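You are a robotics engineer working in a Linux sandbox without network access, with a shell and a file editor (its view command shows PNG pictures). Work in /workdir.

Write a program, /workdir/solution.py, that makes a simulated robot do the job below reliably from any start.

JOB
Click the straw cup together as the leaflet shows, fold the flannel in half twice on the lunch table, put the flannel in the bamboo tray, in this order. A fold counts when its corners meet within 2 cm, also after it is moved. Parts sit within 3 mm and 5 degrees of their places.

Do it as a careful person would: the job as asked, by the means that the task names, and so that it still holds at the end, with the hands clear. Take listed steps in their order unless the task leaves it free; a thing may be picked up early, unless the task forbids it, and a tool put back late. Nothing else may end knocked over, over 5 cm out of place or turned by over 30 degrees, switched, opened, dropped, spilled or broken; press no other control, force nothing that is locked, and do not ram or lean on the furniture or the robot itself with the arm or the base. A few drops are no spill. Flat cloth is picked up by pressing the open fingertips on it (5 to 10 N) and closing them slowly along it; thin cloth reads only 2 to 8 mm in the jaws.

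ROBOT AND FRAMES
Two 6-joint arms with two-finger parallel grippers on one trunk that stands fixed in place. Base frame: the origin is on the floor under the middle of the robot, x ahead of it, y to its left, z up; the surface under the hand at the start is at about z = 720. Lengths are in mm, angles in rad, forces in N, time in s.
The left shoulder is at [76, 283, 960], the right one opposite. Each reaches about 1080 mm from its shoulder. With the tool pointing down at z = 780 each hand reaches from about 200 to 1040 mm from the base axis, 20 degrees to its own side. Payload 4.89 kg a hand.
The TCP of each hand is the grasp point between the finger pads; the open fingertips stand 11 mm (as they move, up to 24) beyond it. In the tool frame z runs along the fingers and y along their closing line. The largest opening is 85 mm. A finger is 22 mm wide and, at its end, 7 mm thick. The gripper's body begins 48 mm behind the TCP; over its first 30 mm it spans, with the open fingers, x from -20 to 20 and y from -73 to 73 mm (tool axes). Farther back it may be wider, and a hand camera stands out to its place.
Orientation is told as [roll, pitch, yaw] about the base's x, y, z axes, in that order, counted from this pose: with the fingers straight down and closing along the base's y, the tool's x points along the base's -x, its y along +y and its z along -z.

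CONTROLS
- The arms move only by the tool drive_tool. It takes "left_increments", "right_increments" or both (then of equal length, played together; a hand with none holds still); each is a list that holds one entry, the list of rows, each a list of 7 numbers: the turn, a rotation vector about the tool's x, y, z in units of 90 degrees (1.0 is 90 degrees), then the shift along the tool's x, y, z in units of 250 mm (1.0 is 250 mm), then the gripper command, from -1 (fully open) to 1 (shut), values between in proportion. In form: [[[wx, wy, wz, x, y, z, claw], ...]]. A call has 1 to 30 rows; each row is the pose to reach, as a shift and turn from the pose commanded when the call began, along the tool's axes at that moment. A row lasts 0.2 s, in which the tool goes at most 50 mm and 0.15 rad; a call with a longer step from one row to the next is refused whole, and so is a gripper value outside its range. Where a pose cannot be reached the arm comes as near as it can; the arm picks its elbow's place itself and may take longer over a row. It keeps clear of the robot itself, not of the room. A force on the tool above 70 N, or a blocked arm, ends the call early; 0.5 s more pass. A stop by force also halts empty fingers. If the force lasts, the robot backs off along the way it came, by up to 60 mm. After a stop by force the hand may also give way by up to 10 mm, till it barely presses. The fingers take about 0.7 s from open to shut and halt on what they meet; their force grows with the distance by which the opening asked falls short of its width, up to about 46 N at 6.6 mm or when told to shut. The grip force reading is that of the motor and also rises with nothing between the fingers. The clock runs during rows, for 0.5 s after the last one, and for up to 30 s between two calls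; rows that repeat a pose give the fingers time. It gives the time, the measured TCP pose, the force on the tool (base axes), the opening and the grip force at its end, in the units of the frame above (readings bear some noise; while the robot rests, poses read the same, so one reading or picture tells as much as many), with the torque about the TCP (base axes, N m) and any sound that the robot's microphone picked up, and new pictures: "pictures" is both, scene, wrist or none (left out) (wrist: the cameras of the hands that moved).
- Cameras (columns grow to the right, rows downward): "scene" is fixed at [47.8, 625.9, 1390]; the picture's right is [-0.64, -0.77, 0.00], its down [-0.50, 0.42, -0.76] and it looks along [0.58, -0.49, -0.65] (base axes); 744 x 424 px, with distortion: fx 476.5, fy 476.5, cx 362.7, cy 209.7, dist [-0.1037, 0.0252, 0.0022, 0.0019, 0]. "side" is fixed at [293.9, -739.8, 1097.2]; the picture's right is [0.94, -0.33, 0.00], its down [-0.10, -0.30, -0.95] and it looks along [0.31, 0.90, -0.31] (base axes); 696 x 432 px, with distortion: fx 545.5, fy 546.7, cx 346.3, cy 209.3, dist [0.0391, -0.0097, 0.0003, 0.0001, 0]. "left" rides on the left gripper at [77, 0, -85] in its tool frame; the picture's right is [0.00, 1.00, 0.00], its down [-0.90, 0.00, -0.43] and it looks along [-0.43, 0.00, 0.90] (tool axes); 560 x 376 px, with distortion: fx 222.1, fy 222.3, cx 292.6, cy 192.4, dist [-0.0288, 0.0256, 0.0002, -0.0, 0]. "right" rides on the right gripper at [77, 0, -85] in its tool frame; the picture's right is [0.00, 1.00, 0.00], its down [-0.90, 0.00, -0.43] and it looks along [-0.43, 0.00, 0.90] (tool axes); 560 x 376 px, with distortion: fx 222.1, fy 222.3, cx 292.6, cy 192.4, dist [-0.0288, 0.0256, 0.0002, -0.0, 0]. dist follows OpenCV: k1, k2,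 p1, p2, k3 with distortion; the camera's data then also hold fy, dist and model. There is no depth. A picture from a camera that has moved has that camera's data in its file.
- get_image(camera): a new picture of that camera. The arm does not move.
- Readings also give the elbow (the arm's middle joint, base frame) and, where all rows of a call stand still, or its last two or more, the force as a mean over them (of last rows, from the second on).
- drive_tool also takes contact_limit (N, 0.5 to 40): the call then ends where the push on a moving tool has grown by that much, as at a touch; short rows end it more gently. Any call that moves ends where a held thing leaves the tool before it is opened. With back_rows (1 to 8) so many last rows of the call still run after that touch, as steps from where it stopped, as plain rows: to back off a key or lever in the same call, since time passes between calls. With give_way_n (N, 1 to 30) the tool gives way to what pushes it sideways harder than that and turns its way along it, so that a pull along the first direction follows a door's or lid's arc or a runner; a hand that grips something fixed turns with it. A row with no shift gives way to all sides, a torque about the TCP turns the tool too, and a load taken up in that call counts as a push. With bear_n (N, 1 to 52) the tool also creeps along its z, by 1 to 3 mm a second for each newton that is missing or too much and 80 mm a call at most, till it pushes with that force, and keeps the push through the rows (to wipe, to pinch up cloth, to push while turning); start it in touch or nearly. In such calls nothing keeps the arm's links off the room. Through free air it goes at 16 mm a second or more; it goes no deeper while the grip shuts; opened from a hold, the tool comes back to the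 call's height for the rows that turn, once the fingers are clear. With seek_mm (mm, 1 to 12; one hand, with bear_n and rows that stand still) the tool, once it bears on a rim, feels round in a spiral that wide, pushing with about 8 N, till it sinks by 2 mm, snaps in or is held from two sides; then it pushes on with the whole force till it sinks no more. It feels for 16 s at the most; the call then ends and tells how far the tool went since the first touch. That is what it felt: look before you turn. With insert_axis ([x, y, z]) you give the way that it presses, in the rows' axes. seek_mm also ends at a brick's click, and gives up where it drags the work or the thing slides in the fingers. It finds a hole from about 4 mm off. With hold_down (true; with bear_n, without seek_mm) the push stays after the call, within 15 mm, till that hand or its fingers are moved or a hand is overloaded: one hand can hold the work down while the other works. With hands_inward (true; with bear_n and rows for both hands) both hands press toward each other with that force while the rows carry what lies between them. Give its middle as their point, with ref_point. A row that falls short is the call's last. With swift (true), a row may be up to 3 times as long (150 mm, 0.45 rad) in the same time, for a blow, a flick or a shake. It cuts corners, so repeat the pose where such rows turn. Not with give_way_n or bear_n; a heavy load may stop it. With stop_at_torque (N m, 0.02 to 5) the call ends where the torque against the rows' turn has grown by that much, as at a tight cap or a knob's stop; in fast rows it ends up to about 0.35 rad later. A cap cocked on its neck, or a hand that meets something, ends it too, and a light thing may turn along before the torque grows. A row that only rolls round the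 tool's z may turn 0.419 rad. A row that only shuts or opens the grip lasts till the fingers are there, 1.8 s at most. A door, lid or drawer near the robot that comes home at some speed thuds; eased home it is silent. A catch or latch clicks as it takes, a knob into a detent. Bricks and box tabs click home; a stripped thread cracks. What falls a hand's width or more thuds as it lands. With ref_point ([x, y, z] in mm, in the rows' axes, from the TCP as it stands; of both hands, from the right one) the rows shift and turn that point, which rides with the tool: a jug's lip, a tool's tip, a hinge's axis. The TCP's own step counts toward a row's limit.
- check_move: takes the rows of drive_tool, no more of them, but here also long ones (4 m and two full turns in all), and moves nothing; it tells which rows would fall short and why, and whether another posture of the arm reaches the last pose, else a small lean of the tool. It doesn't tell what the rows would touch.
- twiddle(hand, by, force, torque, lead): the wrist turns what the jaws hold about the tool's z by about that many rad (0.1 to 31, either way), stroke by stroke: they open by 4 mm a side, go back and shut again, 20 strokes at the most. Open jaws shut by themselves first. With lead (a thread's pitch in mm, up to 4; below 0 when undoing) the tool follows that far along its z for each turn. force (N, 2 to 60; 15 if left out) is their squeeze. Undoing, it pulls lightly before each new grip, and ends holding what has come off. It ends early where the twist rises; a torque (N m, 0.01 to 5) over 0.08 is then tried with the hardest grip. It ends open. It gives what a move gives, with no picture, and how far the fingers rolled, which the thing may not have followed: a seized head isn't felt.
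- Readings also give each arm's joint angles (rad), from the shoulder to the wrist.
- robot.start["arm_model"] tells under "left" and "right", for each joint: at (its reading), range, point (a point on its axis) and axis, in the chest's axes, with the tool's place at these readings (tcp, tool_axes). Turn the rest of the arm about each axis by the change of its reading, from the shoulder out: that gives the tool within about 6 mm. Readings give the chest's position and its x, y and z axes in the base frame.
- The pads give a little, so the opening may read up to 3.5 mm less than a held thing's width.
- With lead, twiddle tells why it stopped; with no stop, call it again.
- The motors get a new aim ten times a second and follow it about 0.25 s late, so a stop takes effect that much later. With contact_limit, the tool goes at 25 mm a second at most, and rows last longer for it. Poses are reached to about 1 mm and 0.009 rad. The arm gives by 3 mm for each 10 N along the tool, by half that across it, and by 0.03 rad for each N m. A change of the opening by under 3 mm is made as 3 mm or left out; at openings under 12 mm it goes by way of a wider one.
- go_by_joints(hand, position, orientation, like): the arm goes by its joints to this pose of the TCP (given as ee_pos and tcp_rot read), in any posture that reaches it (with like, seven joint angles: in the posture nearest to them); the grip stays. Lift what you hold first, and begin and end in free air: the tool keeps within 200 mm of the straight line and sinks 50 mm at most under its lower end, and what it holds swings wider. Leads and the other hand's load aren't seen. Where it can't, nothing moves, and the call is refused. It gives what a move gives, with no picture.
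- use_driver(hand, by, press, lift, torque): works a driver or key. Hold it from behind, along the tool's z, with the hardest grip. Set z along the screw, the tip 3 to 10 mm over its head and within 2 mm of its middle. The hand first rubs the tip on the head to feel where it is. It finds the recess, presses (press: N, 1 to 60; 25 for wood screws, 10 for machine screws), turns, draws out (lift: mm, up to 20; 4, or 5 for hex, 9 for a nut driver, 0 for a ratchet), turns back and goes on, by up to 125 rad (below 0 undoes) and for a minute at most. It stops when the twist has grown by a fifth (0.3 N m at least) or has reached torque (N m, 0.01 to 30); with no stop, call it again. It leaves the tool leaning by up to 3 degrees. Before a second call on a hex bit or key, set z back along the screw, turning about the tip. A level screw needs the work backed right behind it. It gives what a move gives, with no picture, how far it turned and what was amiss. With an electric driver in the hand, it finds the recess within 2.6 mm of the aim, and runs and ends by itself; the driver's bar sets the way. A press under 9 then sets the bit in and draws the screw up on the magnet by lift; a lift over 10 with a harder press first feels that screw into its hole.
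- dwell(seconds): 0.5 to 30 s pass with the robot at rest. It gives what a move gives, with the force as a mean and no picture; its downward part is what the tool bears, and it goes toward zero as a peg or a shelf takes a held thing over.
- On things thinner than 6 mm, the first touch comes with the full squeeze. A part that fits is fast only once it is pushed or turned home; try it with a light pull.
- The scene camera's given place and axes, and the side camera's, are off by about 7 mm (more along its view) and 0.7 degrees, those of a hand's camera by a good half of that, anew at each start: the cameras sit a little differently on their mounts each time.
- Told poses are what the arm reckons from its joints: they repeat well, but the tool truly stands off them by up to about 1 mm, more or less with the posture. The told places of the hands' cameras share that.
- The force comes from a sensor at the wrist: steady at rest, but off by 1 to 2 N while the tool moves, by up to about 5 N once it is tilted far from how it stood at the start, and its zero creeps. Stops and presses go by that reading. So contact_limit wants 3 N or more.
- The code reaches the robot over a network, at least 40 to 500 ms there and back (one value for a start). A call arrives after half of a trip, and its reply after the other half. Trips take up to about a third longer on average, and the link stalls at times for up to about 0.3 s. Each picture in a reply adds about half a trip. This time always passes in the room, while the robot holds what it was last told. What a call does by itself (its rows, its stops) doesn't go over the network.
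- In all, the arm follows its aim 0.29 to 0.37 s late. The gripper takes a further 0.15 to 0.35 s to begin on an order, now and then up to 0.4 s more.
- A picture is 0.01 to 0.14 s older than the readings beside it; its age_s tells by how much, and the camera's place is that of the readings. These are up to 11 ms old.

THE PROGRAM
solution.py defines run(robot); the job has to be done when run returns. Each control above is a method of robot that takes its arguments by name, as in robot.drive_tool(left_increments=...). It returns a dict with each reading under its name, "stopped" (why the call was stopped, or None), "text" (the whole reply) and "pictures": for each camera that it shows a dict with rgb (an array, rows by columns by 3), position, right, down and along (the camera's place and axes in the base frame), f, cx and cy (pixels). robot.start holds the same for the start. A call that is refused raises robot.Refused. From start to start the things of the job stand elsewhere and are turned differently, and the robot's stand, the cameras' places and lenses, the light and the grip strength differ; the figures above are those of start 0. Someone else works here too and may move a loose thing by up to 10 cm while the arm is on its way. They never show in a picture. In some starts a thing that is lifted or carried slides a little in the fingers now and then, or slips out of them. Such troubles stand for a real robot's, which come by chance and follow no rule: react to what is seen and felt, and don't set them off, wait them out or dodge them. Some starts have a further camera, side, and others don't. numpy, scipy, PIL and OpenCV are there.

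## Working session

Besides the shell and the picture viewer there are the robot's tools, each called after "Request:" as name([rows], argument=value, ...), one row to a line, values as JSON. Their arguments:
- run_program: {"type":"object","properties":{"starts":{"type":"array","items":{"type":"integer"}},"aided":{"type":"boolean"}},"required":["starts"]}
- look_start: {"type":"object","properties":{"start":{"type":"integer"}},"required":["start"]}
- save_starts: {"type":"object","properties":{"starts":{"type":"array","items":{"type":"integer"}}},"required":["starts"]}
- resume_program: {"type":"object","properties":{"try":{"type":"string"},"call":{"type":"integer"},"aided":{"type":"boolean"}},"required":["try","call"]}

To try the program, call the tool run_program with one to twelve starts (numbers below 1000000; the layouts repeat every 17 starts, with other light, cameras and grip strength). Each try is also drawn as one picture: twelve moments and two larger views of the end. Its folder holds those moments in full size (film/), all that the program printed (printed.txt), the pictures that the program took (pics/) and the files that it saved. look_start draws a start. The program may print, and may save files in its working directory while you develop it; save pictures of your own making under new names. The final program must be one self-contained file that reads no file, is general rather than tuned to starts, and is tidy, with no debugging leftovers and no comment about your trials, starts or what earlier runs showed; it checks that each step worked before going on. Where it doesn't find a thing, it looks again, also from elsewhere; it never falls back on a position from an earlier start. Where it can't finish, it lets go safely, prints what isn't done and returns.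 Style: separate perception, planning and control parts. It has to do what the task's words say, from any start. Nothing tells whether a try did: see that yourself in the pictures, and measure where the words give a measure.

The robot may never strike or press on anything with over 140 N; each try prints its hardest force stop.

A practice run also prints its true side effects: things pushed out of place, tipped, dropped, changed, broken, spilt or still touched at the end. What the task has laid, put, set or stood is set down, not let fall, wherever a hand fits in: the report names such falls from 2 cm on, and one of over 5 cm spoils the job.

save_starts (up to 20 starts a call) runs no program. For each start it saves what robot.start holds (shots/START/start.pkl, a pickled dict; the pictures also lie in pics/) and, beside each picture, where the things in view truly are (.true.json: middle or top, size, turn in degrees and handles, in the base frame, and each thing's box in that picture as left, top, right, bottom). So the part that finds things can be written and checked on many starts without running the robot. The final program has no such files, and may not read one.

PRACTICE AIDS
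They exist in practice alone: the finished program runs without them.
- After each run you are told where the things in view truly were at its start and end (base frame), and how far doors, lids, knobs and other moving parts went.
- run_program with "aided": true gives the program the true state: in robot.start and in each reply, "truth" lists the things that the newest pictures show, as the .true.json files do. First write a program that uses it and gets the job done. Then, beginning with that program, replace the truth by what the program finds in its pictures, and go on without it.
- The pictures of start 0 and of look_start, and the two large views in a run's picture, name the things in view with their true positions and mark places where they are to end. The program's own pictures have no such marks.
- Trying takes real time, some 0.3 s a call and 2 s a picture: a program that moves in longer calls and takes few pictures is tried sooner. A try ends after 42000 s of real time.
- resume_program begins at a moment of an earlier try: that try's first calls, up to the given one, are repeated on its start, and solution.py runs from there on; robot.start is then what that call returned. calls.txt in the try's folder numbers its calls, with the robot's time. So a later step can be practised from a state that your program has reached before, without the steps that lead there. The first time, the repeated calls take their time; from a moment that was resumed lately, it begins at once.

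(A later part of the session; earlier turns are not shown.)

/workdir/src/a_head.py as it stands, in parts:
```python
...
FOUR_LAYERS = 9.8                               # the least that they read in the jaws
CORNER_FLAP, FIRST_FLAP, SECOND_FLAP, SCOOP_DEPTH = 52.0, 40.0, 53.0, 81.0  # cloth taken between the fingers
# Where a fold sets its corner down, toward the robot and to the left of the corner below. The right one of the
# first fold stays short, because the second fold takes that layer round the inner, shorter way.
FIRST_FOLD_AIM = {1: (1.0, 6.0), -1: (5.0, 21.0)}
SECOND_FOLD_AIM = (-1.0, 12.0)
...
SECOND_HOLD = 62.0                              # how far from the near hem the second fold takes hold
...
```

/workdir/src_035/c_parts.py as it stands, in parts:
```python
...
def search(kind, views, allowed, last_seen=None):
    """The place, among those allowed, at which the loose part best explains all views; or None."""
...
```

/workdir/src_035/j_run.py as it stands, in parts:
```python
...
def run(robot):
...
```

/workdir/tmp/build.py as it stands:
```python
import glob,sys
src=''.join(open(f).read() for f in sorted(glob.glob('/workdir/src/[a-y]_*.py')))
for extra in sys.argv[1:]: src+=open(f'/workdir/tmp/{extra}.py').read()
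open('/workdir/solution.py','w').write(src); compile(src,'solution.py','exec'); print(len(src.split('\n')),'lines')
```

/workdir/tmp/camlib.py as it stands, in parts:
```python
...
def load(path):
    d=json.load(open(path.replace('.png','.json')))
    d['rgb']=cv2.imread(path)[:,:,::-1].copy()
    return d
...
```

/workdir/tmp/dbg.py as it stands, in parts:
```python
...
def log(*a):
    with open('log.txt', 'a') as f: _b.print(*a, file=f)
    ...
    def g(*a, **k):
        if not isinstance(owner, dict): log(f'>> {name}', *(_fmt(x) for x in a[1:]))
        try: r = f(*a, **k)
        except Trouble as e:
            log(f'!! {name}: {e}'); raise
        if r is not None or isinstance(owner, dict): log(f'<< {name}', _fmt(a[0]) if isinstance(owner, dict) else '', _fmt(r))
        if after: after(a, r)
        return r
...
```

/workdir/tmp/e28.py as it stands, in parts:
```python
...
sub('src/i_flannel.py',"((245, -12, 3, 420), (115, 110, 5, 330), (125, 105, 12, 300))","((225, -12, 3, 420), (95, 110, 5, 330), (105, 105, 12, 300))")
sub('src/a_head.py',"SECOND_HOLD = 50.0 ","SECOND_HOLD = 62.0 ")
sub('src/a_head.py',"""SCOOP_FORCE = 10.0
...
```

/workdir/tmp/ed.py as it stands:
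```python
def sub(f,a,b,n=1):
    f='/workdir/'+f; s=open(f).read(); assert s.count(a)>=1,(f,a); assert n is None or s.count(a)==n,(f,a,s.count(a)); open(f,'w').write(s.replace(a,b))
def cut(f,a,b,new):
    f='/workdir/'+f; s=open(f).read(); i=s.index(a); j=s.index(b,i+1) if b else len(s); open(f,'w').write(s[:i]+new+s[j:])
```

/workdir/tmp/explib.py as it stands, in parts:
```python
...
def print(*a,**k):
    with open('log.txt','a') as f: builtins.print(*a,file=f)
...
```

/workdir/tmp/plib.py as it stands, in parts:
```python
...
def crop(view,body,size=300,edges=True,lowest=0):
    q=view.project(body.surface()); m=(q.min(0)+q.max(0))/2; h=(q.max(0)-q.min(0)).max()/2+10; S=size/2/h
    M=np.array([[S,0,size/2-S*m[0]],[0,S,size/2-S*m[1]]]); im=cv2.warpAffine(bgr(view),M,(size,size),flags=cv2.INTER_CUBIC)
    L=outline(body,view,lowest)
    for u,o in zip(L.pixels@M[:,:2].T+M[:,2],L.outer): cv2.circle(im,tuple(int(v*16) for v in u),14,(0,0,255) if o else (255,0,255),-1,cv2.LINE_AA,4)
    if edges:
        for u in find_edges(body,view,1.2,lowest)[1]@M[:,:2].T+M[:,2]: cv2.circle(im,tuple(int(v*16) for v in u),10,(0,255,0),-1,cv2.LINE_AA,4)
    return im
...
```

```bash
cd /workdir; cat > tmp/f2pics.py <<'E'
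import sys,glob,re,json,numpy as np
from PIL import Image,ImageDraw
rows=[]
for r in sys.argv[1:]:
    d=glob.glob(f'/workdir/runs/{r}')[0]; t=open(d+'/log.txt').read().split('>> fold_again')[1].split('>> lies')[0]
    P=[np.array(eval(x)) for x in re.findall(r'\n   [\d.]+ l n[^\n]*?> (\[.*?\])[^\n]*wrist',t)]
    F=sorted(glob.glob(d+'/pics/*_left.json')); pos=[np.array(json.load(open(f))['position']) for f in F]
    i0=min(range(len(F)-len(P)+1),key=lambda i:sum(abs(np.linalg.norm(pos[i+k]-p-[0,0,720])-115)+np.linalg.norm((pos[i+k]-p)[1])*.2 for k,p in enumerate(P)))
    rows.append((r[-3:],[f[:-5]+'.png' for f in F[i0:i0+len(P)]]))
W,H=266,200
m=Image.new('RGB',(W*6,H*len(rows)))
for j,(n,row) in enumerate(rows):
    for i,f in enumerate(row[-6:]): m.paste(Image.open(f).crop((172,120,412,300)).resize((W,H),Image.LANCZOS),(i*W,j*H))
    ImageDraw.Draw(m).text((3,j*H+3),n)
m.save('/workdir/tmp/m.png')
E
python3 tmp/f2pics.py 036_start{273,284,285,274,287,288}
```

```text
(no output)
```

View /workdir/tmp/m.png

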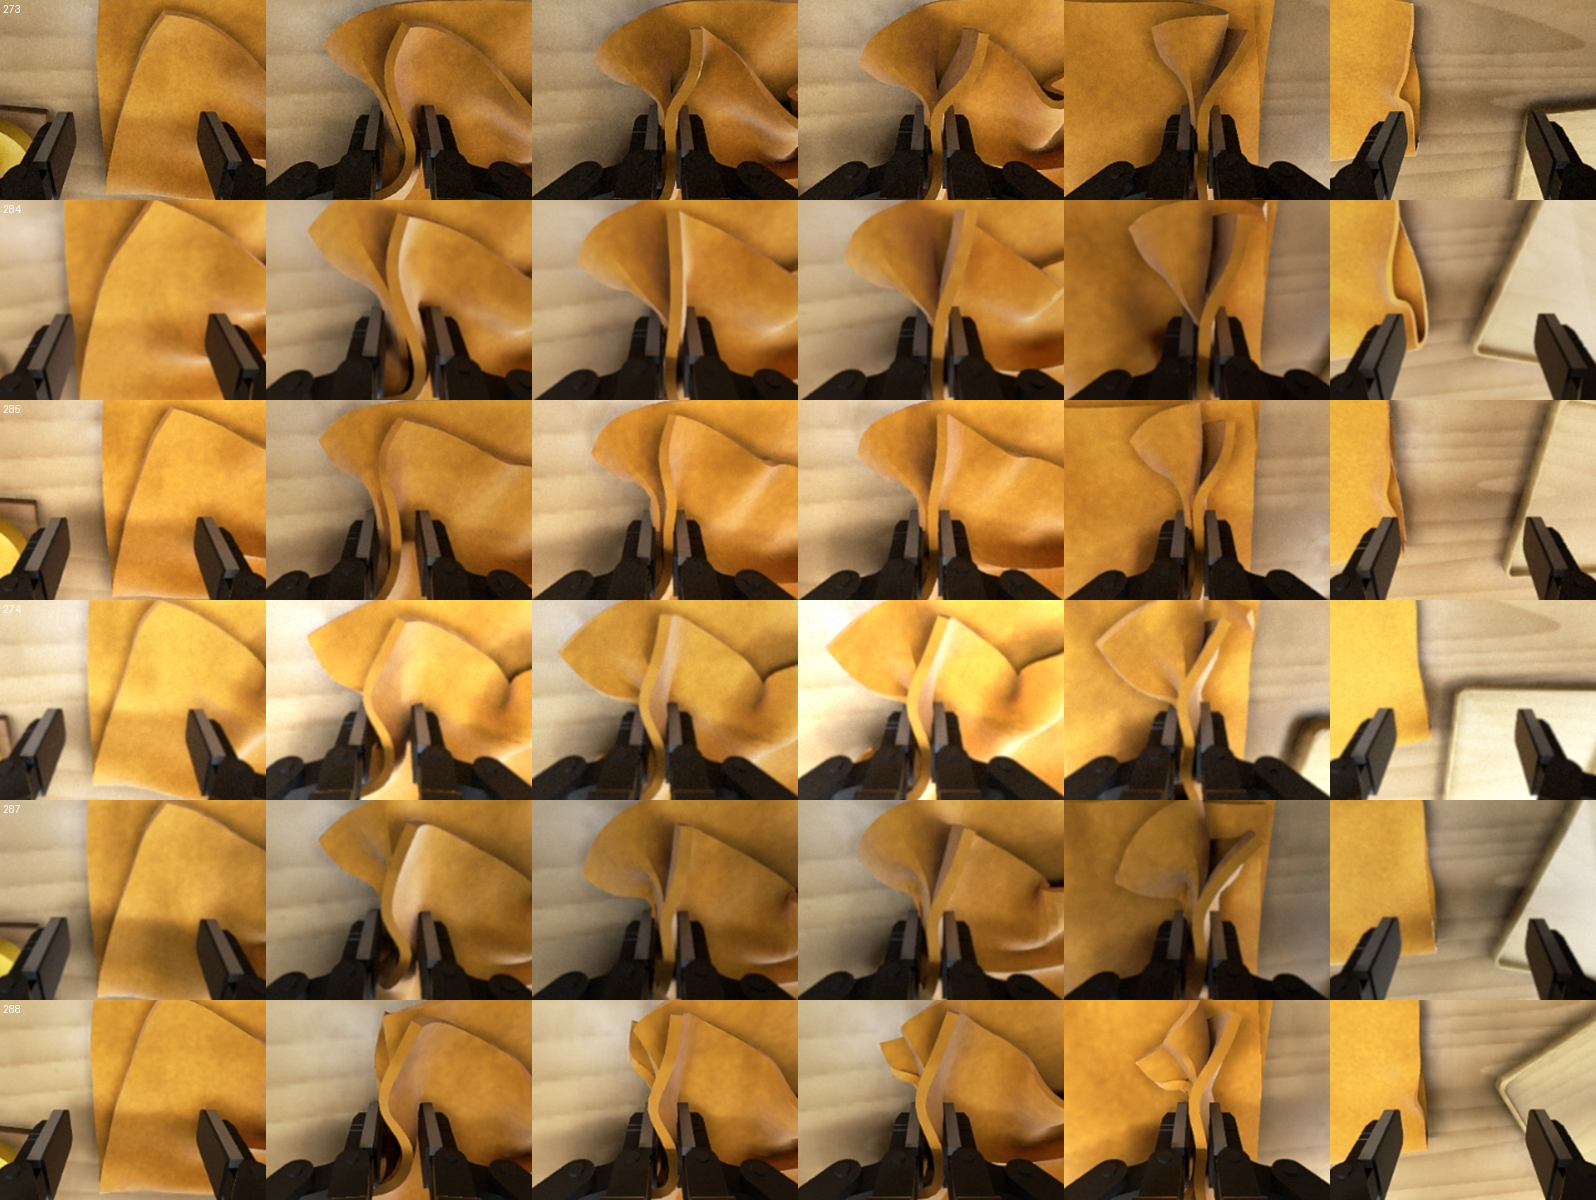

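```bash
cd /workdir; cat > tmp/reg2.py <<'E'
import subprocess,sys,re,numpy as np
np.set_printoptions(precision=2,suppress=True,linewidth=200)
R=[]
for b in sys.argv[1:]:
    t=subprocess.run(['python3','tmp/fs2.py',b],capture_output=True,text=True).stdout
    for blk in t.split(b+'_start')[1:]:
        m=re.findall(r'g(-?\d+),(-?\d+) s(-?\d+),(-?\d+)',blk); M=re.findall(r'MAX \d+ (\[\[.*?\]\])',blk); gp=re.search(r'fold_a:.*?g([\d.]+)',blk)
        if not m or len(M)<1: continue
        gl,gr,sl,sr=map(int,m[-1]); A=np.array(eval(M[0]))
        if abs(A).max()>40 or abs(gr)>20 or abs(gl)>15 or int(re.search(r'fold_a:.* t(\d+)',blk)[1])>50: continue
        R.append((gr,sr-35,gl,sl+3,float(gp[1])>7.9,*(A[1]-A[2]),*A[2],*A[0]))
R=np.array(R,float); print(len(R),'const gr sr-35 gl sl+3 loop')
for k,n in enumerate(('3-T x','3-T y','T x','T y','2 x','2 y')):
    A=np.c_[np.ones(len(R)),R[:,:5]]; c=np.linalg.lstsq(A,R[:,5+k],rcond=None)[0]; print(n,c,'res',(R[:,5+k]-A@c).std().round(1),'raw',R[:,5+k].std().round(1))
E
python3 tmp/reg2.py 034 035 036; python3 tmp/reg2.py 030 032 034 035 036
```

```text
30 const gr sr-35 gl sl+3 loop
3-T x [ 0.98  1.09  0.45 -0.28  0.09 -8.49] res 5.8 raw 9.9
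3-T y [-4.08 -0.68 -0.85  0.98  0.17  4.89] res 7.0 raw 9.2
T x [-0.93 -0.07 -0.18  0.29  0.22  4.32] res 4.2 raw 4.8
T y [-2.05  0.36  0.19 -0.71 -0.07  9.13] res 3.4 raw 6.1
2 x [ 1.49 -0.06 -0.18  0.55 -0.05 -0.17] res 1.3 raw 2.5
2 y [-2.24  0.01 -0.25 -0.36  0.99 -0.01] res 1.5 raw 6.6
52 const gr sr-35 gl sl+3 loop
3-T x [ 1.37  0.97  0.37 -0.25  0.15 -7.42] res 5.2 raw 9.1
3-T y [-4.34 -0.45 -1.39  0.32  0.18  3.88] res 8.0 raw 12.9
T x [-1.43 -0.17 -0.2   0.55  0.02  3.7 ] res 4.4 raw 5.4
T y [-3.21  0.6   0.63 -0.27 -0.22  8.92] res 5.3 raw 8.3
2 x [ 1.21  0.02 -0.01  0.71 -0.11 -0.11] res 1.6 raw 3.1
2 y [-2.54  0.01 -0.08 -0.22  0.94 -0.24] res 1.6 raw 5.8
```

```bash
cd /workdir; cat > tmp/e29.py <<'E'
from ed import *
sub('src/a_head.py',"52.0, 40.0, 53.0, 81.0","52.0, 34.0, 53.0, 81.0")
sub('src/a_head.py',"{1: (1.0, 6.0), -1: (5.0, 21.0)}","{1: (0.0, 15.0), -1: (4.0, 20.0)}")
E
cd tmp; python3 e29.py; cd ..
cat > tmp/var.py <<'E'

_CAP = 400
_ORDER = [0, 1, 2, 3, 5, 6, 11, 12, 13, 14, 15, 16]
def _variant(k):
    i = _ORDER.index(k) if k in _ORDER else 0
    f, h = ((53, 50), (45, 50), (45, 62), (39, 62))[i % 4]
    V = dict(SECOND_FLAP=f, SECOND_HOLD=h, SECOND_FOLD_AIM=(-1, 12 - .45 * (53 - f)))
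    globals().update(V); log('VAR', k, (f, h))
E
python3 tmp/build.py dbg nocup var quick peek
```

```text
2176 lines
```

Request:
run_program(starts=[289,290,291,292,294,295,300,301,302,303,304,305], aided=true)

```text
start 289: the program ran to its end; ended at 316 s after 101 calls; force stops 0; side effects: none; picture: runs/037_start289/film.png
truly, at the start (base frame, mm): two-handled cup holder middle [649.0, -45.0, 756.0], turned -11.0 degrees; white cup liner middle [646.0, -169.0, 773.0], turned -93.0 degrees; purple name band middle [639.0, -264.0, 735.0], turned -93.0 degrees; blue straw middle [644.0, -342.0, 790.0], turned -93.0 degrees; yellow cup lid middle [556.0, -168.0, 742.0], turned -93.0 degrees; pink mouthpiece middle [548.0, -252.0, 743.0], turned -93.0 degrees; green straw cover middle [549.0, -322.0, 762.0], turned -93.0 degrees; flannel middle [595.0, 195.0, 738.0], its own corners [[499.0, 207.0, 723.0], [582.0, 133.0, 723.0], [771.0, 226.0, 723.0], [561.0, 301.0, 725.0]], 38% lying open; lunch table top [750.0, 100.0, 720.0], turned 180.0 degrees; cloth tray top [519.0, 421.0, 725.0], turned -70.0 degrees; straw cup leaflet middle [914.0, 163.0, 853.0], turned -75.0 degrees; cup parts board middle [598.0, -245.0, 742.0], turned -93.0 degrees; bamboo tray middle [519.0, 421.0, 729.0], turned -70.0 degrees
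truly, at the end (base frame, mm): two-handled cup holder middle [447.0, -430.0, 756.0], turned -90.0 degrees; white cup liner middle [646.0, -169.0, 773.0], turned -93.0 degrees; purple name band middle [639.0, -264.0, 735.0], turned -93.0 degrees; blue straw middle [644.0, -342.0, 790.0], turned -93.0 degrees; yellow cup lid middle [556.0, -168.0, 742.0], turned -93.0 degrees; pink mouthpiece middle [548.0, -252.0, 743.0], turned -93.0 degrees; green straw cover middle [549.0, -322.0, 762.0], turned -93.0 degrees; flannel middle [519.0, 431.0, 738.0], its own corners [[538.0, 525.0, 728.0], [547.0, 516.0, 745.0], [548.0, 512.0, 740.0], [553.0, 527.0, 733.0]], 28% lying open; lunch table top [750.0, 100.0, 720.0], turned 180.0 degrees; cloth tray top [519.0, 421.0, 725.0], turned -70.0 degrees; bamboo tray middle [519.0, 421.0, 729.0], turned -70.0 degrees; cup parts board middle [598.0, -245.0, 742.0], turned -93.0 degrees; straw cup leaflet middle [914.0, 163.0, 853.0], turned -75.0 degrees

start 290: the program ran to its end; ended at 357 s after 106 calls; force stops 0; side effects: none; picture: runs/037_start290/film.png
truly, at the start (base frame, mm): two-handled cup holder middle [673.0, -20.0, 756.0], turned 111.0 degrees; white cup liner middle [690.0, -167.0, 773.0], turned -90.0 degrees; purple name band middle [687.0, -263.0, 735.0], turned -90.0 degrees; blue straw middle [695.0, -340.0, 790.0], turned -90.0 degrees; yellow cup lid middle [600.0, -170.0, 742.0], turned -90.0 degrees; pink mouthpiece middle [595.0, -255.0, 743.0], turned -90.0 degrees; green straw cover middle [600.0, -325.0, 762.0], turned -90.0 degrees; flannel middle [645.0, 195.0, 738.0], its own corners [[549.0, 207.0, 723.0], [632.0, 133.0, 723.0], [821.0, 226.0, 723.0],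 [611.0, 301.0, 725.0]], 38% lying open; lunch table top [800.0, 100.0, 720.0], turned 180.0 degrees; cloth tray top [665.0, 436.0, 725.0], turned -86.0 degrees; cup parts board middle [645.0, -245.0, 742.0], turned -90.0 degrees; bamboo tray middle [665.0, 436.0, 729.0], turned -86.0 degrees
truly, at the end (base frame, mm): two-handled cup holder middle [497.0, -417.0, 756.0], turned 90.0 degrees; white cup liner middle [690.0, -167.0, 773.0], turned -90.0 degrees; purple name band middle [687.0, -263.0, 735.0], turned -90.0 degrees; blue straw middle [695.0, -340.0, 790.0], turned -90.0 degrees; yellow cup lid middle [600.0, -170.0, 742.0], turned -90.0 degrees; pink mouthpiece middle [595.0, -255.0, 743.0], turned -90.0 degrees; green straw cover middle [600.0, -325.0, 762.0], turned -90.0 degrees; flannel middle [664.0, 422.0, 739.0], its own corners [[715.0, 495.0, 730.0], [717.0, 495.0, 750.0], [718.0, 487.0, 745.0], [714.0, 483.0, 742.0]], 26% lying open; lunch table top [800.0, 100.0, 720.0], turned 180.0 degrees; cloth tray top [665.0, 436.0, 725.0], turned -86.0 degrees; bamboo tray middle [665.0, 436.0, 729.0], turned -86.0 degrees; cup parts board middle [645.0, -245.0, 742.0], turned -90.0 degrees

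start 291: the program ran to its end; ended at 362 s after 109 calls; force stops 0; side effects: none; picture: runs/037_start291/film.png
truly, at the start (base frame, mm): two-handled cup holder middle [623.0, -55.0, 756.0], turned -2.0 degrees; white cup liner middle [590.0, -217.0, 773.0], turned -90.0 degrees; purple name band middle [587.0, -313.0, 735.0], turned -90.0 degrees; blue straw middle [595.0, -390.0, 790.0], turned -90.0 degrees; yellow cup lid middle [500.0, -220.0, 742.0], turned -90.0 degrees; pink mouthpiece middle [495.0, -305.0, 743.0], turned -90.0 degrees; green straw cover middle [500.0, -375.0, 762.0], turned -90.0 degrees; flannel middle [545.0, 143.0, 740.0], its own corners [[450.0, 157.0, 723.0], [532.0, 83.0, 723.0], [719.0, 176.0, 723.0], [507.0, 241.0, 757.0]], 35% lying open; lunch table top [700.0, 50.0, 720.0], turned 180.0 degrees; cloth tray top [563.0, 322.0, 725.0], turned -93.0 degrees; cup parts board middle [545.0, -295.0, 742.0], turned -90.0 degrees; bamboo tray middle [563.0, 322.0, 729.0], turned -93.0 degrees; straw cup leaflet middle [868.0, 147.0, 853.0], turned -104.0 degrees
truly, at the end (base frame, mm): two-handled cup holder middle [397.0, -468.0, 756.0], turned -90.0 degrees; white cup liner middle [590.0, -217.0, 773.0], turned -90.0 degrees; purple name band middle [587.0, -313.0, 735.0], turned -90.0 degrees; blue straw middle [595.0, -390.0, 790.0], turned -90.0 degrees; yellow cup lid middle [500.0, -220.0, 742.0], turned -90.0 degrees; pink mouthpiece middle [495.0, -305.0, 743.0], turned -90.0 degrees; green straw cover middle [500.0, -375.0, 762.0], turned -90.0 degrees; flannel middle [556.0, 326.0, 738.0], its own corners [[600.0, 409.0, 728.0], [625.0, 389.0, 735.0], [638.0, 378.0, 728.0], [619.0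, 388.0, 728.0]], 28% lying open; lunch table top [700.0, 50.0, 720.0], turned 180.0 degrees; cloth tray top [563.0, 322.0, 725.0], turned -93.0 degrees; bamboo tray middle [563.0, 322.0, 729.0], turned -93.0 degrees; cup parts board middle [545.0, -295.0, 742.0], turned -90.0 degrees; straw cup leaflet middle [868.0, 147.0, 853.0], turned -104.0 degrees

start 292: the program ran to its end; ended at 292 s after 96 calls; force stops 0; side effects: none; picture: runs/037_start292/film.png
truly, at the start (base frame, mm): two-handled cup holder middle [764.0, -62.0, 756.0], turned -139.0 degrees; white cup liner middle [761.0, -222.0, 773.0], turned -95.0 degrees; purple name band middle [750.0, -317.0, 735.0], turned -95.0 degrees; blue straw middle [752.0, -395.0, 790.0], turned -95.0 degrees; yellow cup lid middle [671.0, -218.0, 742.0], turned -95.0 degrees; pink mouthpiece middle [659.0, -302.0, 743.0], turned -95.0 degrees; green straw cover middle [658.0, -372.0, 762.0], turned -95.0 degrees; flannel middle [695.0, 145.0, 738.0], its own corners [[599.0, 157.0, 723.0], [682.0, 83.0, 723.0], [871.0, 176.0, 723.0], [661.0, 251.0, 725.0]], 38% lying open; lunch table top [850.0, 50.0, 720.0], turned 180.0 degrees; cloth tray top [612.0, 354.0, 725.0], turned -65.0 degrees; cup parts board middle [710.0, -296.0, 742.0], turned -95.0 degrees; bamboo tray middle [612.0, 354.0, 729.0], turned -65.0 degrees
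truly, at the end (base frame, mm): two-handled cup holder middle [547.0, -476.0, 756.0], turned -90.0 degrees; white cup liner middle [761.0, -222.0, 773.0], turned -95.0 degrees; purple name band middle [750.0, -317.0, 735.0], turned -95.0 degrees; blue straw middle [752.0, -395.0, 790.0], turned -95.0 degrees; yellow cup lid middle [671.0, -218.0, 742.0], turned -95.0 degrees; pink mouthpiece middle [659.0, -302.0, 743.0], turned -95.0 degrees; green straw cover middle [658.0, -372.0, 762.0], turned -95.0 degrees; flannel middle [611.0, 358.0, 739.0], its own corners [[639.0, 441.0, 728.0], [642.0, 444.0, 741.0], [658.0, 441.0, 729.0], [639.0, 443.0, 733.0]], 28% lying open; lunch table top [850.0, 50.0, 720.0], turned 180.0 degrees; cloth tray top [612.0, 354.0, 725.0], turned -65.0 degrees; bamboo tray middle [612.0, 354.0, 729.0], turned -65.0 degrees; cup parts board middle [710.0, -296.0, 742.0], turned -95.0 degrees

start 294: the program ran to its end; ended at 331 s after 108 calls; force stops 0; side effects: none; picture: runs/037_start294/film.png
truly, at the start (base frame, mm): two-handled cup holder middle [703.0, -32.0, 756.0], turned 85.0 degrees; white cup liner middle [746.0, -168.0, 773.0], turned -94.0 degrees; purple name band middle [736.0, -263.0, 735.0], turned -94.0 degrees; blue straw middle [739.0, -341.0, 790.0], turned -94.0 degrees; yellow cup lid middle [656.0, -165.0, 742.0], turned -94.0 degrees; pink mouthpiece middle [645.0, -249.0, 743.0], turned -94.0 degrees; green straw cover middle [645.0, -319.0, 762.0], turned -94.0 degrees; flannel middle [696.0, 194.0, 739.0], its own corners [[600.0, 207.0, 723.0], [682.0, 133.0, 723.0], [871.0, 224.0, 723.0], [663.0, 288.0, 757.0]], 36% lying open; lunch table top [850.0, 100.0, 720.0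], turned 180.0 degrees; cloth tray top [705.0, 381.0, 725.0], turned -86.0 degrees; cup parts board middle [696.0, -243.0, 742.0], turned -94.0 degrees; bamboo tray middle [705.0, 381.0, 729.0], turned -86.0 degrees; straw cup leaflet middle [1005.0, 68.0, 853.0], turned -102.0 degrees
truly, at the end (base frame, mm): two-handled cup holder middle [547.0, -422.0, 756.0], turned 90.0 degrees; white cup liner middle [746.0, -168.0, 773.0], turned -94.0 degrees; purple name band middle [736.0, -263.0, 735.0], turned -94.0 degrees; blue straw middle [739.0, -341.0, 790.0], turned -94.0 degrees; yellow cup lid middle [656.0, -165.0, 742.0], turned -94.0 degrees; pink mouthpiece middle [645.0, -249.0, 743.0], turned -94.0 degrees; green straw cover middle [645.0, -319.0, 762.0], turned -94.0 degrees; flannel middle [693.0, 387.0, 738.0], its own corners [[737.0, 468.0, 728.0], [755.0, 463.0, 740.0], [755.0, 455.0, 735.0], [748.0, 464.0, 733.0]], 27% lying open; lunch table top [850.0, 100.0, 720.0], turned 180.0 degrees; cloth tray top [705.0, 381.0, 725.0], turned -86.0 degrees; bamboo tray middle [705.0, 381.0, 729.0], turned -86.0 degrees; cup parts board middle [696.0, -243.0, 742.0], turned -94.0 degrees; straw cup leaflet middle [1005.0, 68.0, 853.0], turned -102.0 degrees

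start 295: the program ran to its end; ended at 311 s after 101 calls; force stops 0; side effects: none; picture: runs/037_start295/film.png
truly, at the start (base frame, mm): two-handled cup holder middle [713.0, -18.0, 756.0], turned 83.0 degrees; white cup liner middle [745.0, -168.0, 773.0], turned -84.0 degrees; purple name band middle [751.0, -263.0, 735.0], turned -84.0 degrees; blue straw middle [767.0, -339.0, 790.0], turned -84.0 degrees; yellow cup lid middle [656.0, -179.0, 742.0], turned -84.0 degrees; pink mouthpiece middle [577.0, -191.0, 728.0], turned -60.0 degrees; green straw cover middle [671.0, -334.0, 762.0], turned -84.0 degrees; flannel middle [695.0, 195.0, 738.0], its own corners [[599.0, 207.0, 723.0], [682.0, 133.0, 723.0], [871.0, 226.0, 723.0], [665.0, 300.0, 724.0]], 37% lying open; lunch table top [850.0, 100.0, 720.0], turned 180.0 degrees; cloth tray top [651.0, 406.0, 725.0], turned -83.0 degrees; bamboo tray middle [651.0, 406.0, 729.0], turned -83.0 degrees; straw cup leaflet middle [1029.0, 120.0, 853.0], turned -104.0 degrees
truly, at the end (base frame, mm): two-handled cup holder middle [548.0, -431.0, 756.0], turned 90.0 degrees; white cup liner middle [745.0, -168.0, 773.0], turned -84.0 degrees; purple name band middle [751.0, -263.0, 735.0], turned -84.0 degrees; blue straw middle [767.0, -339.0, 790.0], turned -84.0 degrees; yellow cup lid middle [656.0, -179.0, 742.0], turned -84.0 degrees; pink mouthpiece middle [577.0, -191.0, 728.0], turned -60.0 degrees; green straw cover middle [671.0, -334.0, 762.0], turned -84.0 degrees; flannel middle [652.0, 414.0, 737.0], its own corners [[696.0, 493.0, 728.0], [700.0, 495.0, 743.0], [710.0, 485.0, 737.0], [711.0, 491.0, 730.0]], 27% lying open; lunch table top [850.0, 100.0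, 720.0], turned 180.0 degrees; cloth tray top [651.0, 406.0, 725.0], turned -83.0 degrees; bamboo tray middle [651.0, 406.0, 729.0], turned -83.0 degrees; cup parts board middle [708.0, -250.0, 742.0], turned -84.0 degrees; straw cup leaflet middle [1029.0, 120.0, 853.0], turned -104.0 degrees

start 300: the program ran to its end; ended at 341 s after 109 calls; force stops 0; side effects: none; picture: runs/037_start300/film.png
truly, at the start (base frame, mm): two-handled cup holder middle [714.0, -121.0, 756.0], turned 93.0 degrees; white cup liner middle [740.0, -267.0, 773.0], turned -90.0 degrees; purple name band middle [737.0, -363.0, 735.0], turned -90.0 degrees; blue straw middle [745.0, -440.0, 790.0], turned -90.0 degrees; yellow cup lid middle [650.0, -270.0, 742.0], turned -90.0 degrees; pink mouthpiece middle [645.0, -355.0, 743.0], turned -90.0 degrees; green straw cover middle [650.0, -425.0, 762.0], turned -90.0 degrees; flannel middle [695.0, 95.0, 738.0], its own corners [[599.0, 107.0, 723.0], [682.0, 33.0, 723.0], [871.0, 126.0, 723.0], [661.0, 201.0, 725.0]], 38% lying open; lunch table top [850.0, 0.0, 720.0], turned 180.0 degrees; cloth tray top [718.0, 350.0, 725.0], turned -112.0 degrees; cup parts board middle [695.0, -345.0, 742.0], turned -90.0 degrees; bamboo tray middle [718.0, 350.0, 729.0], turned -112.0 degrees
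truly, at the end (base frame, mm): two-handled cup holder middle [546.0, -518.0, 756.0], turned 90.0 degrees; white cup liner middle [740.0, -267.0, 773.0], turned -90.0 degrees; purple name band middle [737.0, -363.0, 735.0], turned -90.0 degrees; blue straw middle [745.0, -440.0, 790.0], turned -90.0 degrees; yellow cup lid middle [650.0, -270.0, 742.0], turned -90.0 degrees; pink mouthpiece middle [645.0, -355.0, 743.0], turned -90.0 degrees; green straw cover middle [650.0, -425.0, 762.0], turned -90.0 degrees; flannel middle [724.0, 352.0, 738.0], its own corners [[800.0, 405.0, 728.0], [795.0, 406.0, 743.0], [811.0, 393.0, 732.0], [799.0, 403.0, 733.0]], 27% lying open; lunch table top [850.0, 0.0, 720.0], turned 180.0 degrees; cloth tray top [718.0, 350.0, 725.0], turned -112.0 degrees; bamboo tray middle [718.0, 350.0, 729.0], turned -112.0 degrees; cup parts board middle [695.0, -345.0, 742.0], turned -90.0 degrees; straw cup leaflet middle [1015.0, -1.0, 853.0], turned -80.0 degrees

start 301: the program ran to its end; ended at 297 s after 97 calls; force stops 0; side effects: none; picture: runs/037_start301/film.png
truly, at the start (base frame, mm): two-handled cup holder middle [682.0, 9.0, 756.0], turned -168.0 degrees; white cup liner middle [690.0, -117.0, 773.0], turned -90.0 degrees; purple name band middle [687.0, -213.0, 735.0], turned -90.0 degrees; blue straw middle [695.0, -290.0, 790.0], turned -90.0 degrees; yellow cup lid middle [600.0, -120.0, 742.0], turned -90.0 degrees; pink mouthpiece middle [595.0, -205.0, 743.0], turned -90.0 degrees; green straw cover middle [600.0, -275.0, 762.0], turned -90.0 degrees; flannel middle [645.0, 245.0, 740.0], its own corners [[550.0, 258.0, 723.0], [632.0, 183.0, 723.0], [820.0, 278.0, 723.0], [613.0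, 352.0, 741.0]], 37% lying open; lunch table top [800.0, 150.0, 720.0], turned 180.0 degrees; cloth tray top [576.0, 444.0, 725.0], turned -111.0 degrees; bamboo tray middle [576.0, 444.0, 729.0], turned -111.0 degrees; cup parts board middle [645.0, -195.0, 742.0], turned -90.0 degrees; straw cup leaflet middle [982.0, 232.0, 853.0], turned -81.0 degrees
truly, at the end (base frame, mm): two-handled cup holder middle [497.0, -366.0, 756.0], turned -90.0 degrees; white cup liner middle [690.0, -117.0, 773.0], turned -90.0 degrees; purple name band middle [687.0, -213.0, 735.0], turned -90.0 degrees; blue straw middle [695.0, -290.0, 790.0], turned -90.0 degrees; yellow cup lid middle [600.0, -120.0, 742.0], turned -90.0 degrees; pink mouthpiece middle [595.0, -205.0, 743.0], turned -90.0 degrees; green straw cover middle [600.0, -275.0, 762.0], turned -90.0 degrees; flannel middle [551.0, 447.0, 737.0], its own corners [[505.0, 530.0, 734.0], [522.0, 533.0, 746.0], [522.0, 535.0, 739.0], [513.0, 537.0, 734.0]], 28% lying open; lunch table top [800.0, 150.0, 720.0], turned 180.0 degrees; cloth tray top [576.0, 444.0, 725.0], turned -111.0 degrees; bamboo tray middle [576.0, 444.0, 729.0], turned -111.0 degrees; cup parts board middle [645.0, -195.0, 742.0], turned -90.0 degrees

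start 302: the program ran to its end; ended at 366 s after 109 calls; force stops 0; side effects: none; picture: runs/037_start302/film.png
truly, at the start (base frame, mm): two-handled cup holder middle [603.0, -72.0, 756.0], turned 84.0 degrees; white cup liner middle [640.0, -217.0, 773.0], turned -90.0 degrees; purple name band middle [637.0, -313.0, 735.0], turned -90.0 degrees; blue straw middle [645.0, -390.0, 790.0], turned -90.0 degrees; yellow cup lid middle [550.0, -220.0, 742.0], turned -90.0 degrees; pink mouthpiece middle [545.0, -305.0, 743.0], turned -90.0 degrees; green straw cover middle [550.0, -375.0, 762.0], turned -90.0 degrees; flannel middle [595.0, 145.0, 738.0], its own corners [[499.0, 157.0, 723.0], [582.0, 83.0, 723.0], [771.0, 176.0, 723.0], [561.0, 251.0, 725.0]], 38% lying open; lunch table top [750.0, 50.0, 720.0], turned 180.0 degrees; cloth tray top [535.0, 386.0, 725.0], turned -96.0 degrees; bamboo tray middle [535.0, 386.0, 729.0], turned -96.0 degrees; cup parts board middle [595.0, -295.0, 742.0], turned -90.0 degrees
truly, at the end (base frame, mm): two-handled cup holder middle [447.0, -470.0, 756.0], turned 90.0 degrees; white cup liner middle [640.0, -217.0, 773.0], turned -90.0 degrees; purple name band middle [637.0, -313.0, 735.0], turned -90.0 degrees; blue straw middle [645.0, -390.0, 790.0], turned -90.0 degrees; yellow cup lid middle [550.0, -220.0, 742.0], turned -90.0 degrees; pink mouthpiece middle [545.0, -305.0, 743.0], turned -90.0 degrees; green straw cover middle [550.0, -375.0, 762.0], turned -90.0 degrees; flannel middle [539.0, 390.0, 737.0], its own corners [[600.0, 465.0, 728.0], [596.0, 459.0, 740.0], [616.0, 447.0, 739.0], [602.0, 461.0, 733.0]], 28% lying open; lunch table top [750.0, 50.0, 720.0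], turned 180.0 degrees; cloth tray top [535.0, 386.0, 725.0], turned -96.0 degrees; bamboo tray middle [535.0, 386.0, 729.0], turned -96.0 degrees; cup parts board middle [595.0, -295.0, 742.0], turned -90.0 degrees

start 303: the program ran to its end; ended at 310 s after 96 calls; force stops 0; side effects: none; picture: runs/037_start303/film.png
truly, at the start (base frame, mm): two-handled cup holder middle [623.0, -137.0, 756.0], turned 17.0 degrees; white cup liner middle [640.0, -267.0, 773.0], turned -90.0 degrees; purple name band middle [637.0, -363.0, 735.0], turned -90.0 degrees; blue straw middle [645.0, -440.0, 790.0], turned -90.0 degrees; yellow cup lid middle [550.0, -270.0, 742.0], turned -90.0 degrees; pink mouthpiece middle [699.0, -269.0, 728.0], turned -23.0 degrees; green straw cover middle [550.0, -425.0, 762.0], turned -90.0 degrees; flannel middle [596.0, 94.0, 739.0], its own corners [[500.0, 107.0, 723.0], [582.0, 33.0, 723.0], [770.0, 128.0, 723.0], [566.0, 199.0, 724.0]], 36% lying open; lunch table top [750.0, 0.0, 720.0], turned 180.0 degrees; cloth tray top [584.0, 306.0, 725.0], turned -105.0 degrees; cup parts board middle [595.0, -345.0, 742.0], turned -90.0 degrees; bamboo tray middle [584.0, 306.0, 729.0], turned -105.0 degrees
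truly, at the end (base frame, mm): two-handled cup holder middle [446.0, -521.0, 756.0], turned 90.0 degrees; white cup liner middle [640.0, -267.0, 773.0], turned -90.0 degrees; purple name band middle [637.0, -363.0, 735.0], turned -90.0 degrees; blue straw middle [645.0, -440.0, 790.0], turned -90.0 degrees; yellow cup lid middle [550.0, -270.0, 742.0], turned -90.0 degrees; pink mouthpiece middle [699.0, -269.0, 728.0], turned -23.0 degrees; green straw cover middle [550.0, -425.0, 762.0], turned -90.0 degrees; flannel middle [585.0, 304.0, 738.0], its own corners [[659.0, 366.0, 728.0], [653.0, 367.0, 744.0], [644.0, 363.0, 740.0], [665.0, 366.0, 735.0]], 26% lying open; lunch table top [750.0, 0.0, 720.0], turned 180.0 degrees; cloth tray top [584.0, 306.0, 725.0], turned -105.0 degrees; bamboo tray middle [584.0, 306.0, 729.0], turned -105.0 degrees; cup parts board middle [595.0, -345.0, 742.0], turned -90.0 degrees; straw cup leaflet middle [914.0, 86.0, 853.0], turned -83.0 degrees

start 304: the program ran to its end; ended at 342 s after 114 calls; force stops 0; side effects: none; picture: runs/037_start304/film.png
truly, at the start (base frame, mm): two-handled cup holder middle [709.0, -54.0, 756.0], turned 176.0 degrees; white cup liner middle [690.0, -167.0, 773.0], turned -90.0 degrees; purple name band middle [687.0, -263.0, 735.0], turned -90.0 degrees; blue straw middle [695.0, -340.0, 790.0], turned -90.0 degrees; yellow cup lid middle [600.0, -170.0, 742.0], turned -90.0 degrees; pink mouthpiece middle [595.0, -255.0, 743.0], turned -90.0 degrees; green straw cover middle [600.0, -325.0, 762.0], turned -90.0 degrees; flannel middle [645.0, 195.0, 739.0], its own corners [[550.0, 207.0, 723.0], [632.0, 133.0, 723.0], [819.0, 223.0, 723.0], [607.0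, 297.0, 740.0]], 36% lying open; lunch table top [800.0, 100.0, 720.0], turned 180.0 degrees; cloth tray top [599.0, 415.0, 725.0], turned -111.0 degrees; cup parts board middle [645.0, -245.0, 742.0], turned -90.0 degrees; bamboo tray middle [599.0, 415.0, 729.0], turned -111.0 degrees
truly, at the end (base frame, mm): two-handled cup holder middle [497.0, -422.0, 756.0], turned 90.0 degrees; white cup liner middle [690.0, -167.0, 773.0], turned -90.0 degrees; purple name band middle [687.0, -263.0, 735.0], turned -90.0 degrees; blue straw middle [695.0, -340.0, 790.0], turned -90.0 degrees; yellow cup lid middle [600.0, -170.0, 742.0], turned -90.0 degrees; pink mouthpiece middle [595.0, -255.0, 743.0], turned -90.0 degrees; green straw cover middle [600.0, -325.0, 762.0], turned -90.0 degrees; flannel middle [584.0, 414.0, 737.0], its own corners [[539.0, 494.0, 728.0], [548.0, 497.0, 746.0], [550.0, 501.0, 738.0], [542.0, 502.0, 732.0]], 27% lying open; lunch table top [800.0, 100.0, 720.0], turned 180.0 degrees; cloth tray top [599.0, 415.0, 725.0], turned -111.0 degrees; bamboo tray middle [599.0, 415.0, 729.0], turned -111.0 degrees; cup parts board middle [645.0, -245.0, 742.0], turned -90.0 degrees; straw cup leaflet middle [974.0, 219.0, 853.0], turned -77.0 degrees

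start 305: the program ran to its end; ended at 283 s after 96 calls; force stops 0; side effects: none; picture: runs/037_start305/film.png
truly, at the start (base frame, mm): two-handled cup holder middle [776.0, -101.0, 756.0], turned -129.0 degrees; white cup liner middle [755.0, -272.0, 773.0], turned -96.0 degrees; purple name band middle [742.0, -367.0, 735.0], turned -96.0 degrees; blue straw middle [742.0, -444.0, 790.0], turned -96.0 degrees; yellow cup lid middle [666.0, -265.0, 742.0], turned -96.0 degrees; pink mouthpiece middle [651.0, -349.0, 743.0], turned -96.0 degrees; green straw cover middle [649.0, -419.0, 762.0], turned -96.0 degrees; flannel middle [695.0, 95.0, 738.0], its own corners [[599.0, 107.0, 723.0], [682.0, 33.0, 723.0], [871.0, 127.0, 723.0], [661.0, 202.0, 725.0]], 38% lying open; lunch table top [850.0, 0.0, 720.0], turned -180.0 degrees; cloth tray top [653.0, 338.0, 725.0], turned -57.0 degrees; cup parts board middle [702.0, -344.0, 742.0], turned -96.0 degrees; bamboo tray middle [653.0, 338.0, 729.0], turned -57.0 degrees
truly, at the end (base frame, mm): two-handled cup holder middle [547.0, -527.0, 756.0], turned -90.0 degrees; white cup liner middle [735.0, -294.0, 773.0], turned -96.0 degrees; purple name band middle [742.0, -367.0, 735.0], turned -96.0 degrees; blue straw middle [742.0, -444.0, 790.0], turned -96.0 degrees; yellow cup lid middle [666.0, -265.0, 742.0], turned -96.0 degrees; pink mouthpiece middle [651.0, -349.0, 743.0], turned -96.0 degrees; green straw cover middle [649.0, -419.0, 762.0], turned -96.0 degrees; flannel middle [646.0, 347.0, 739.0], its own corners [[656.0, 444.0, 728.0], [678.0, 350.0, 775.0], [680.0, 431.0, 737.0], [676.0, 436.0, 731.0]], 27% lying open; lunch table top [850.0, 0.0, 720.0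], turned -180.0 degrees; cloth tray top [653.0, 338.0, 725.0], turned -57.0 degrees; bamboo tray middle [653.0, 338.0, 729.0], turned -57.0 degrees; cup parts board middle [702.0, -344.0, 742.0], turned -96.0 degrees
```

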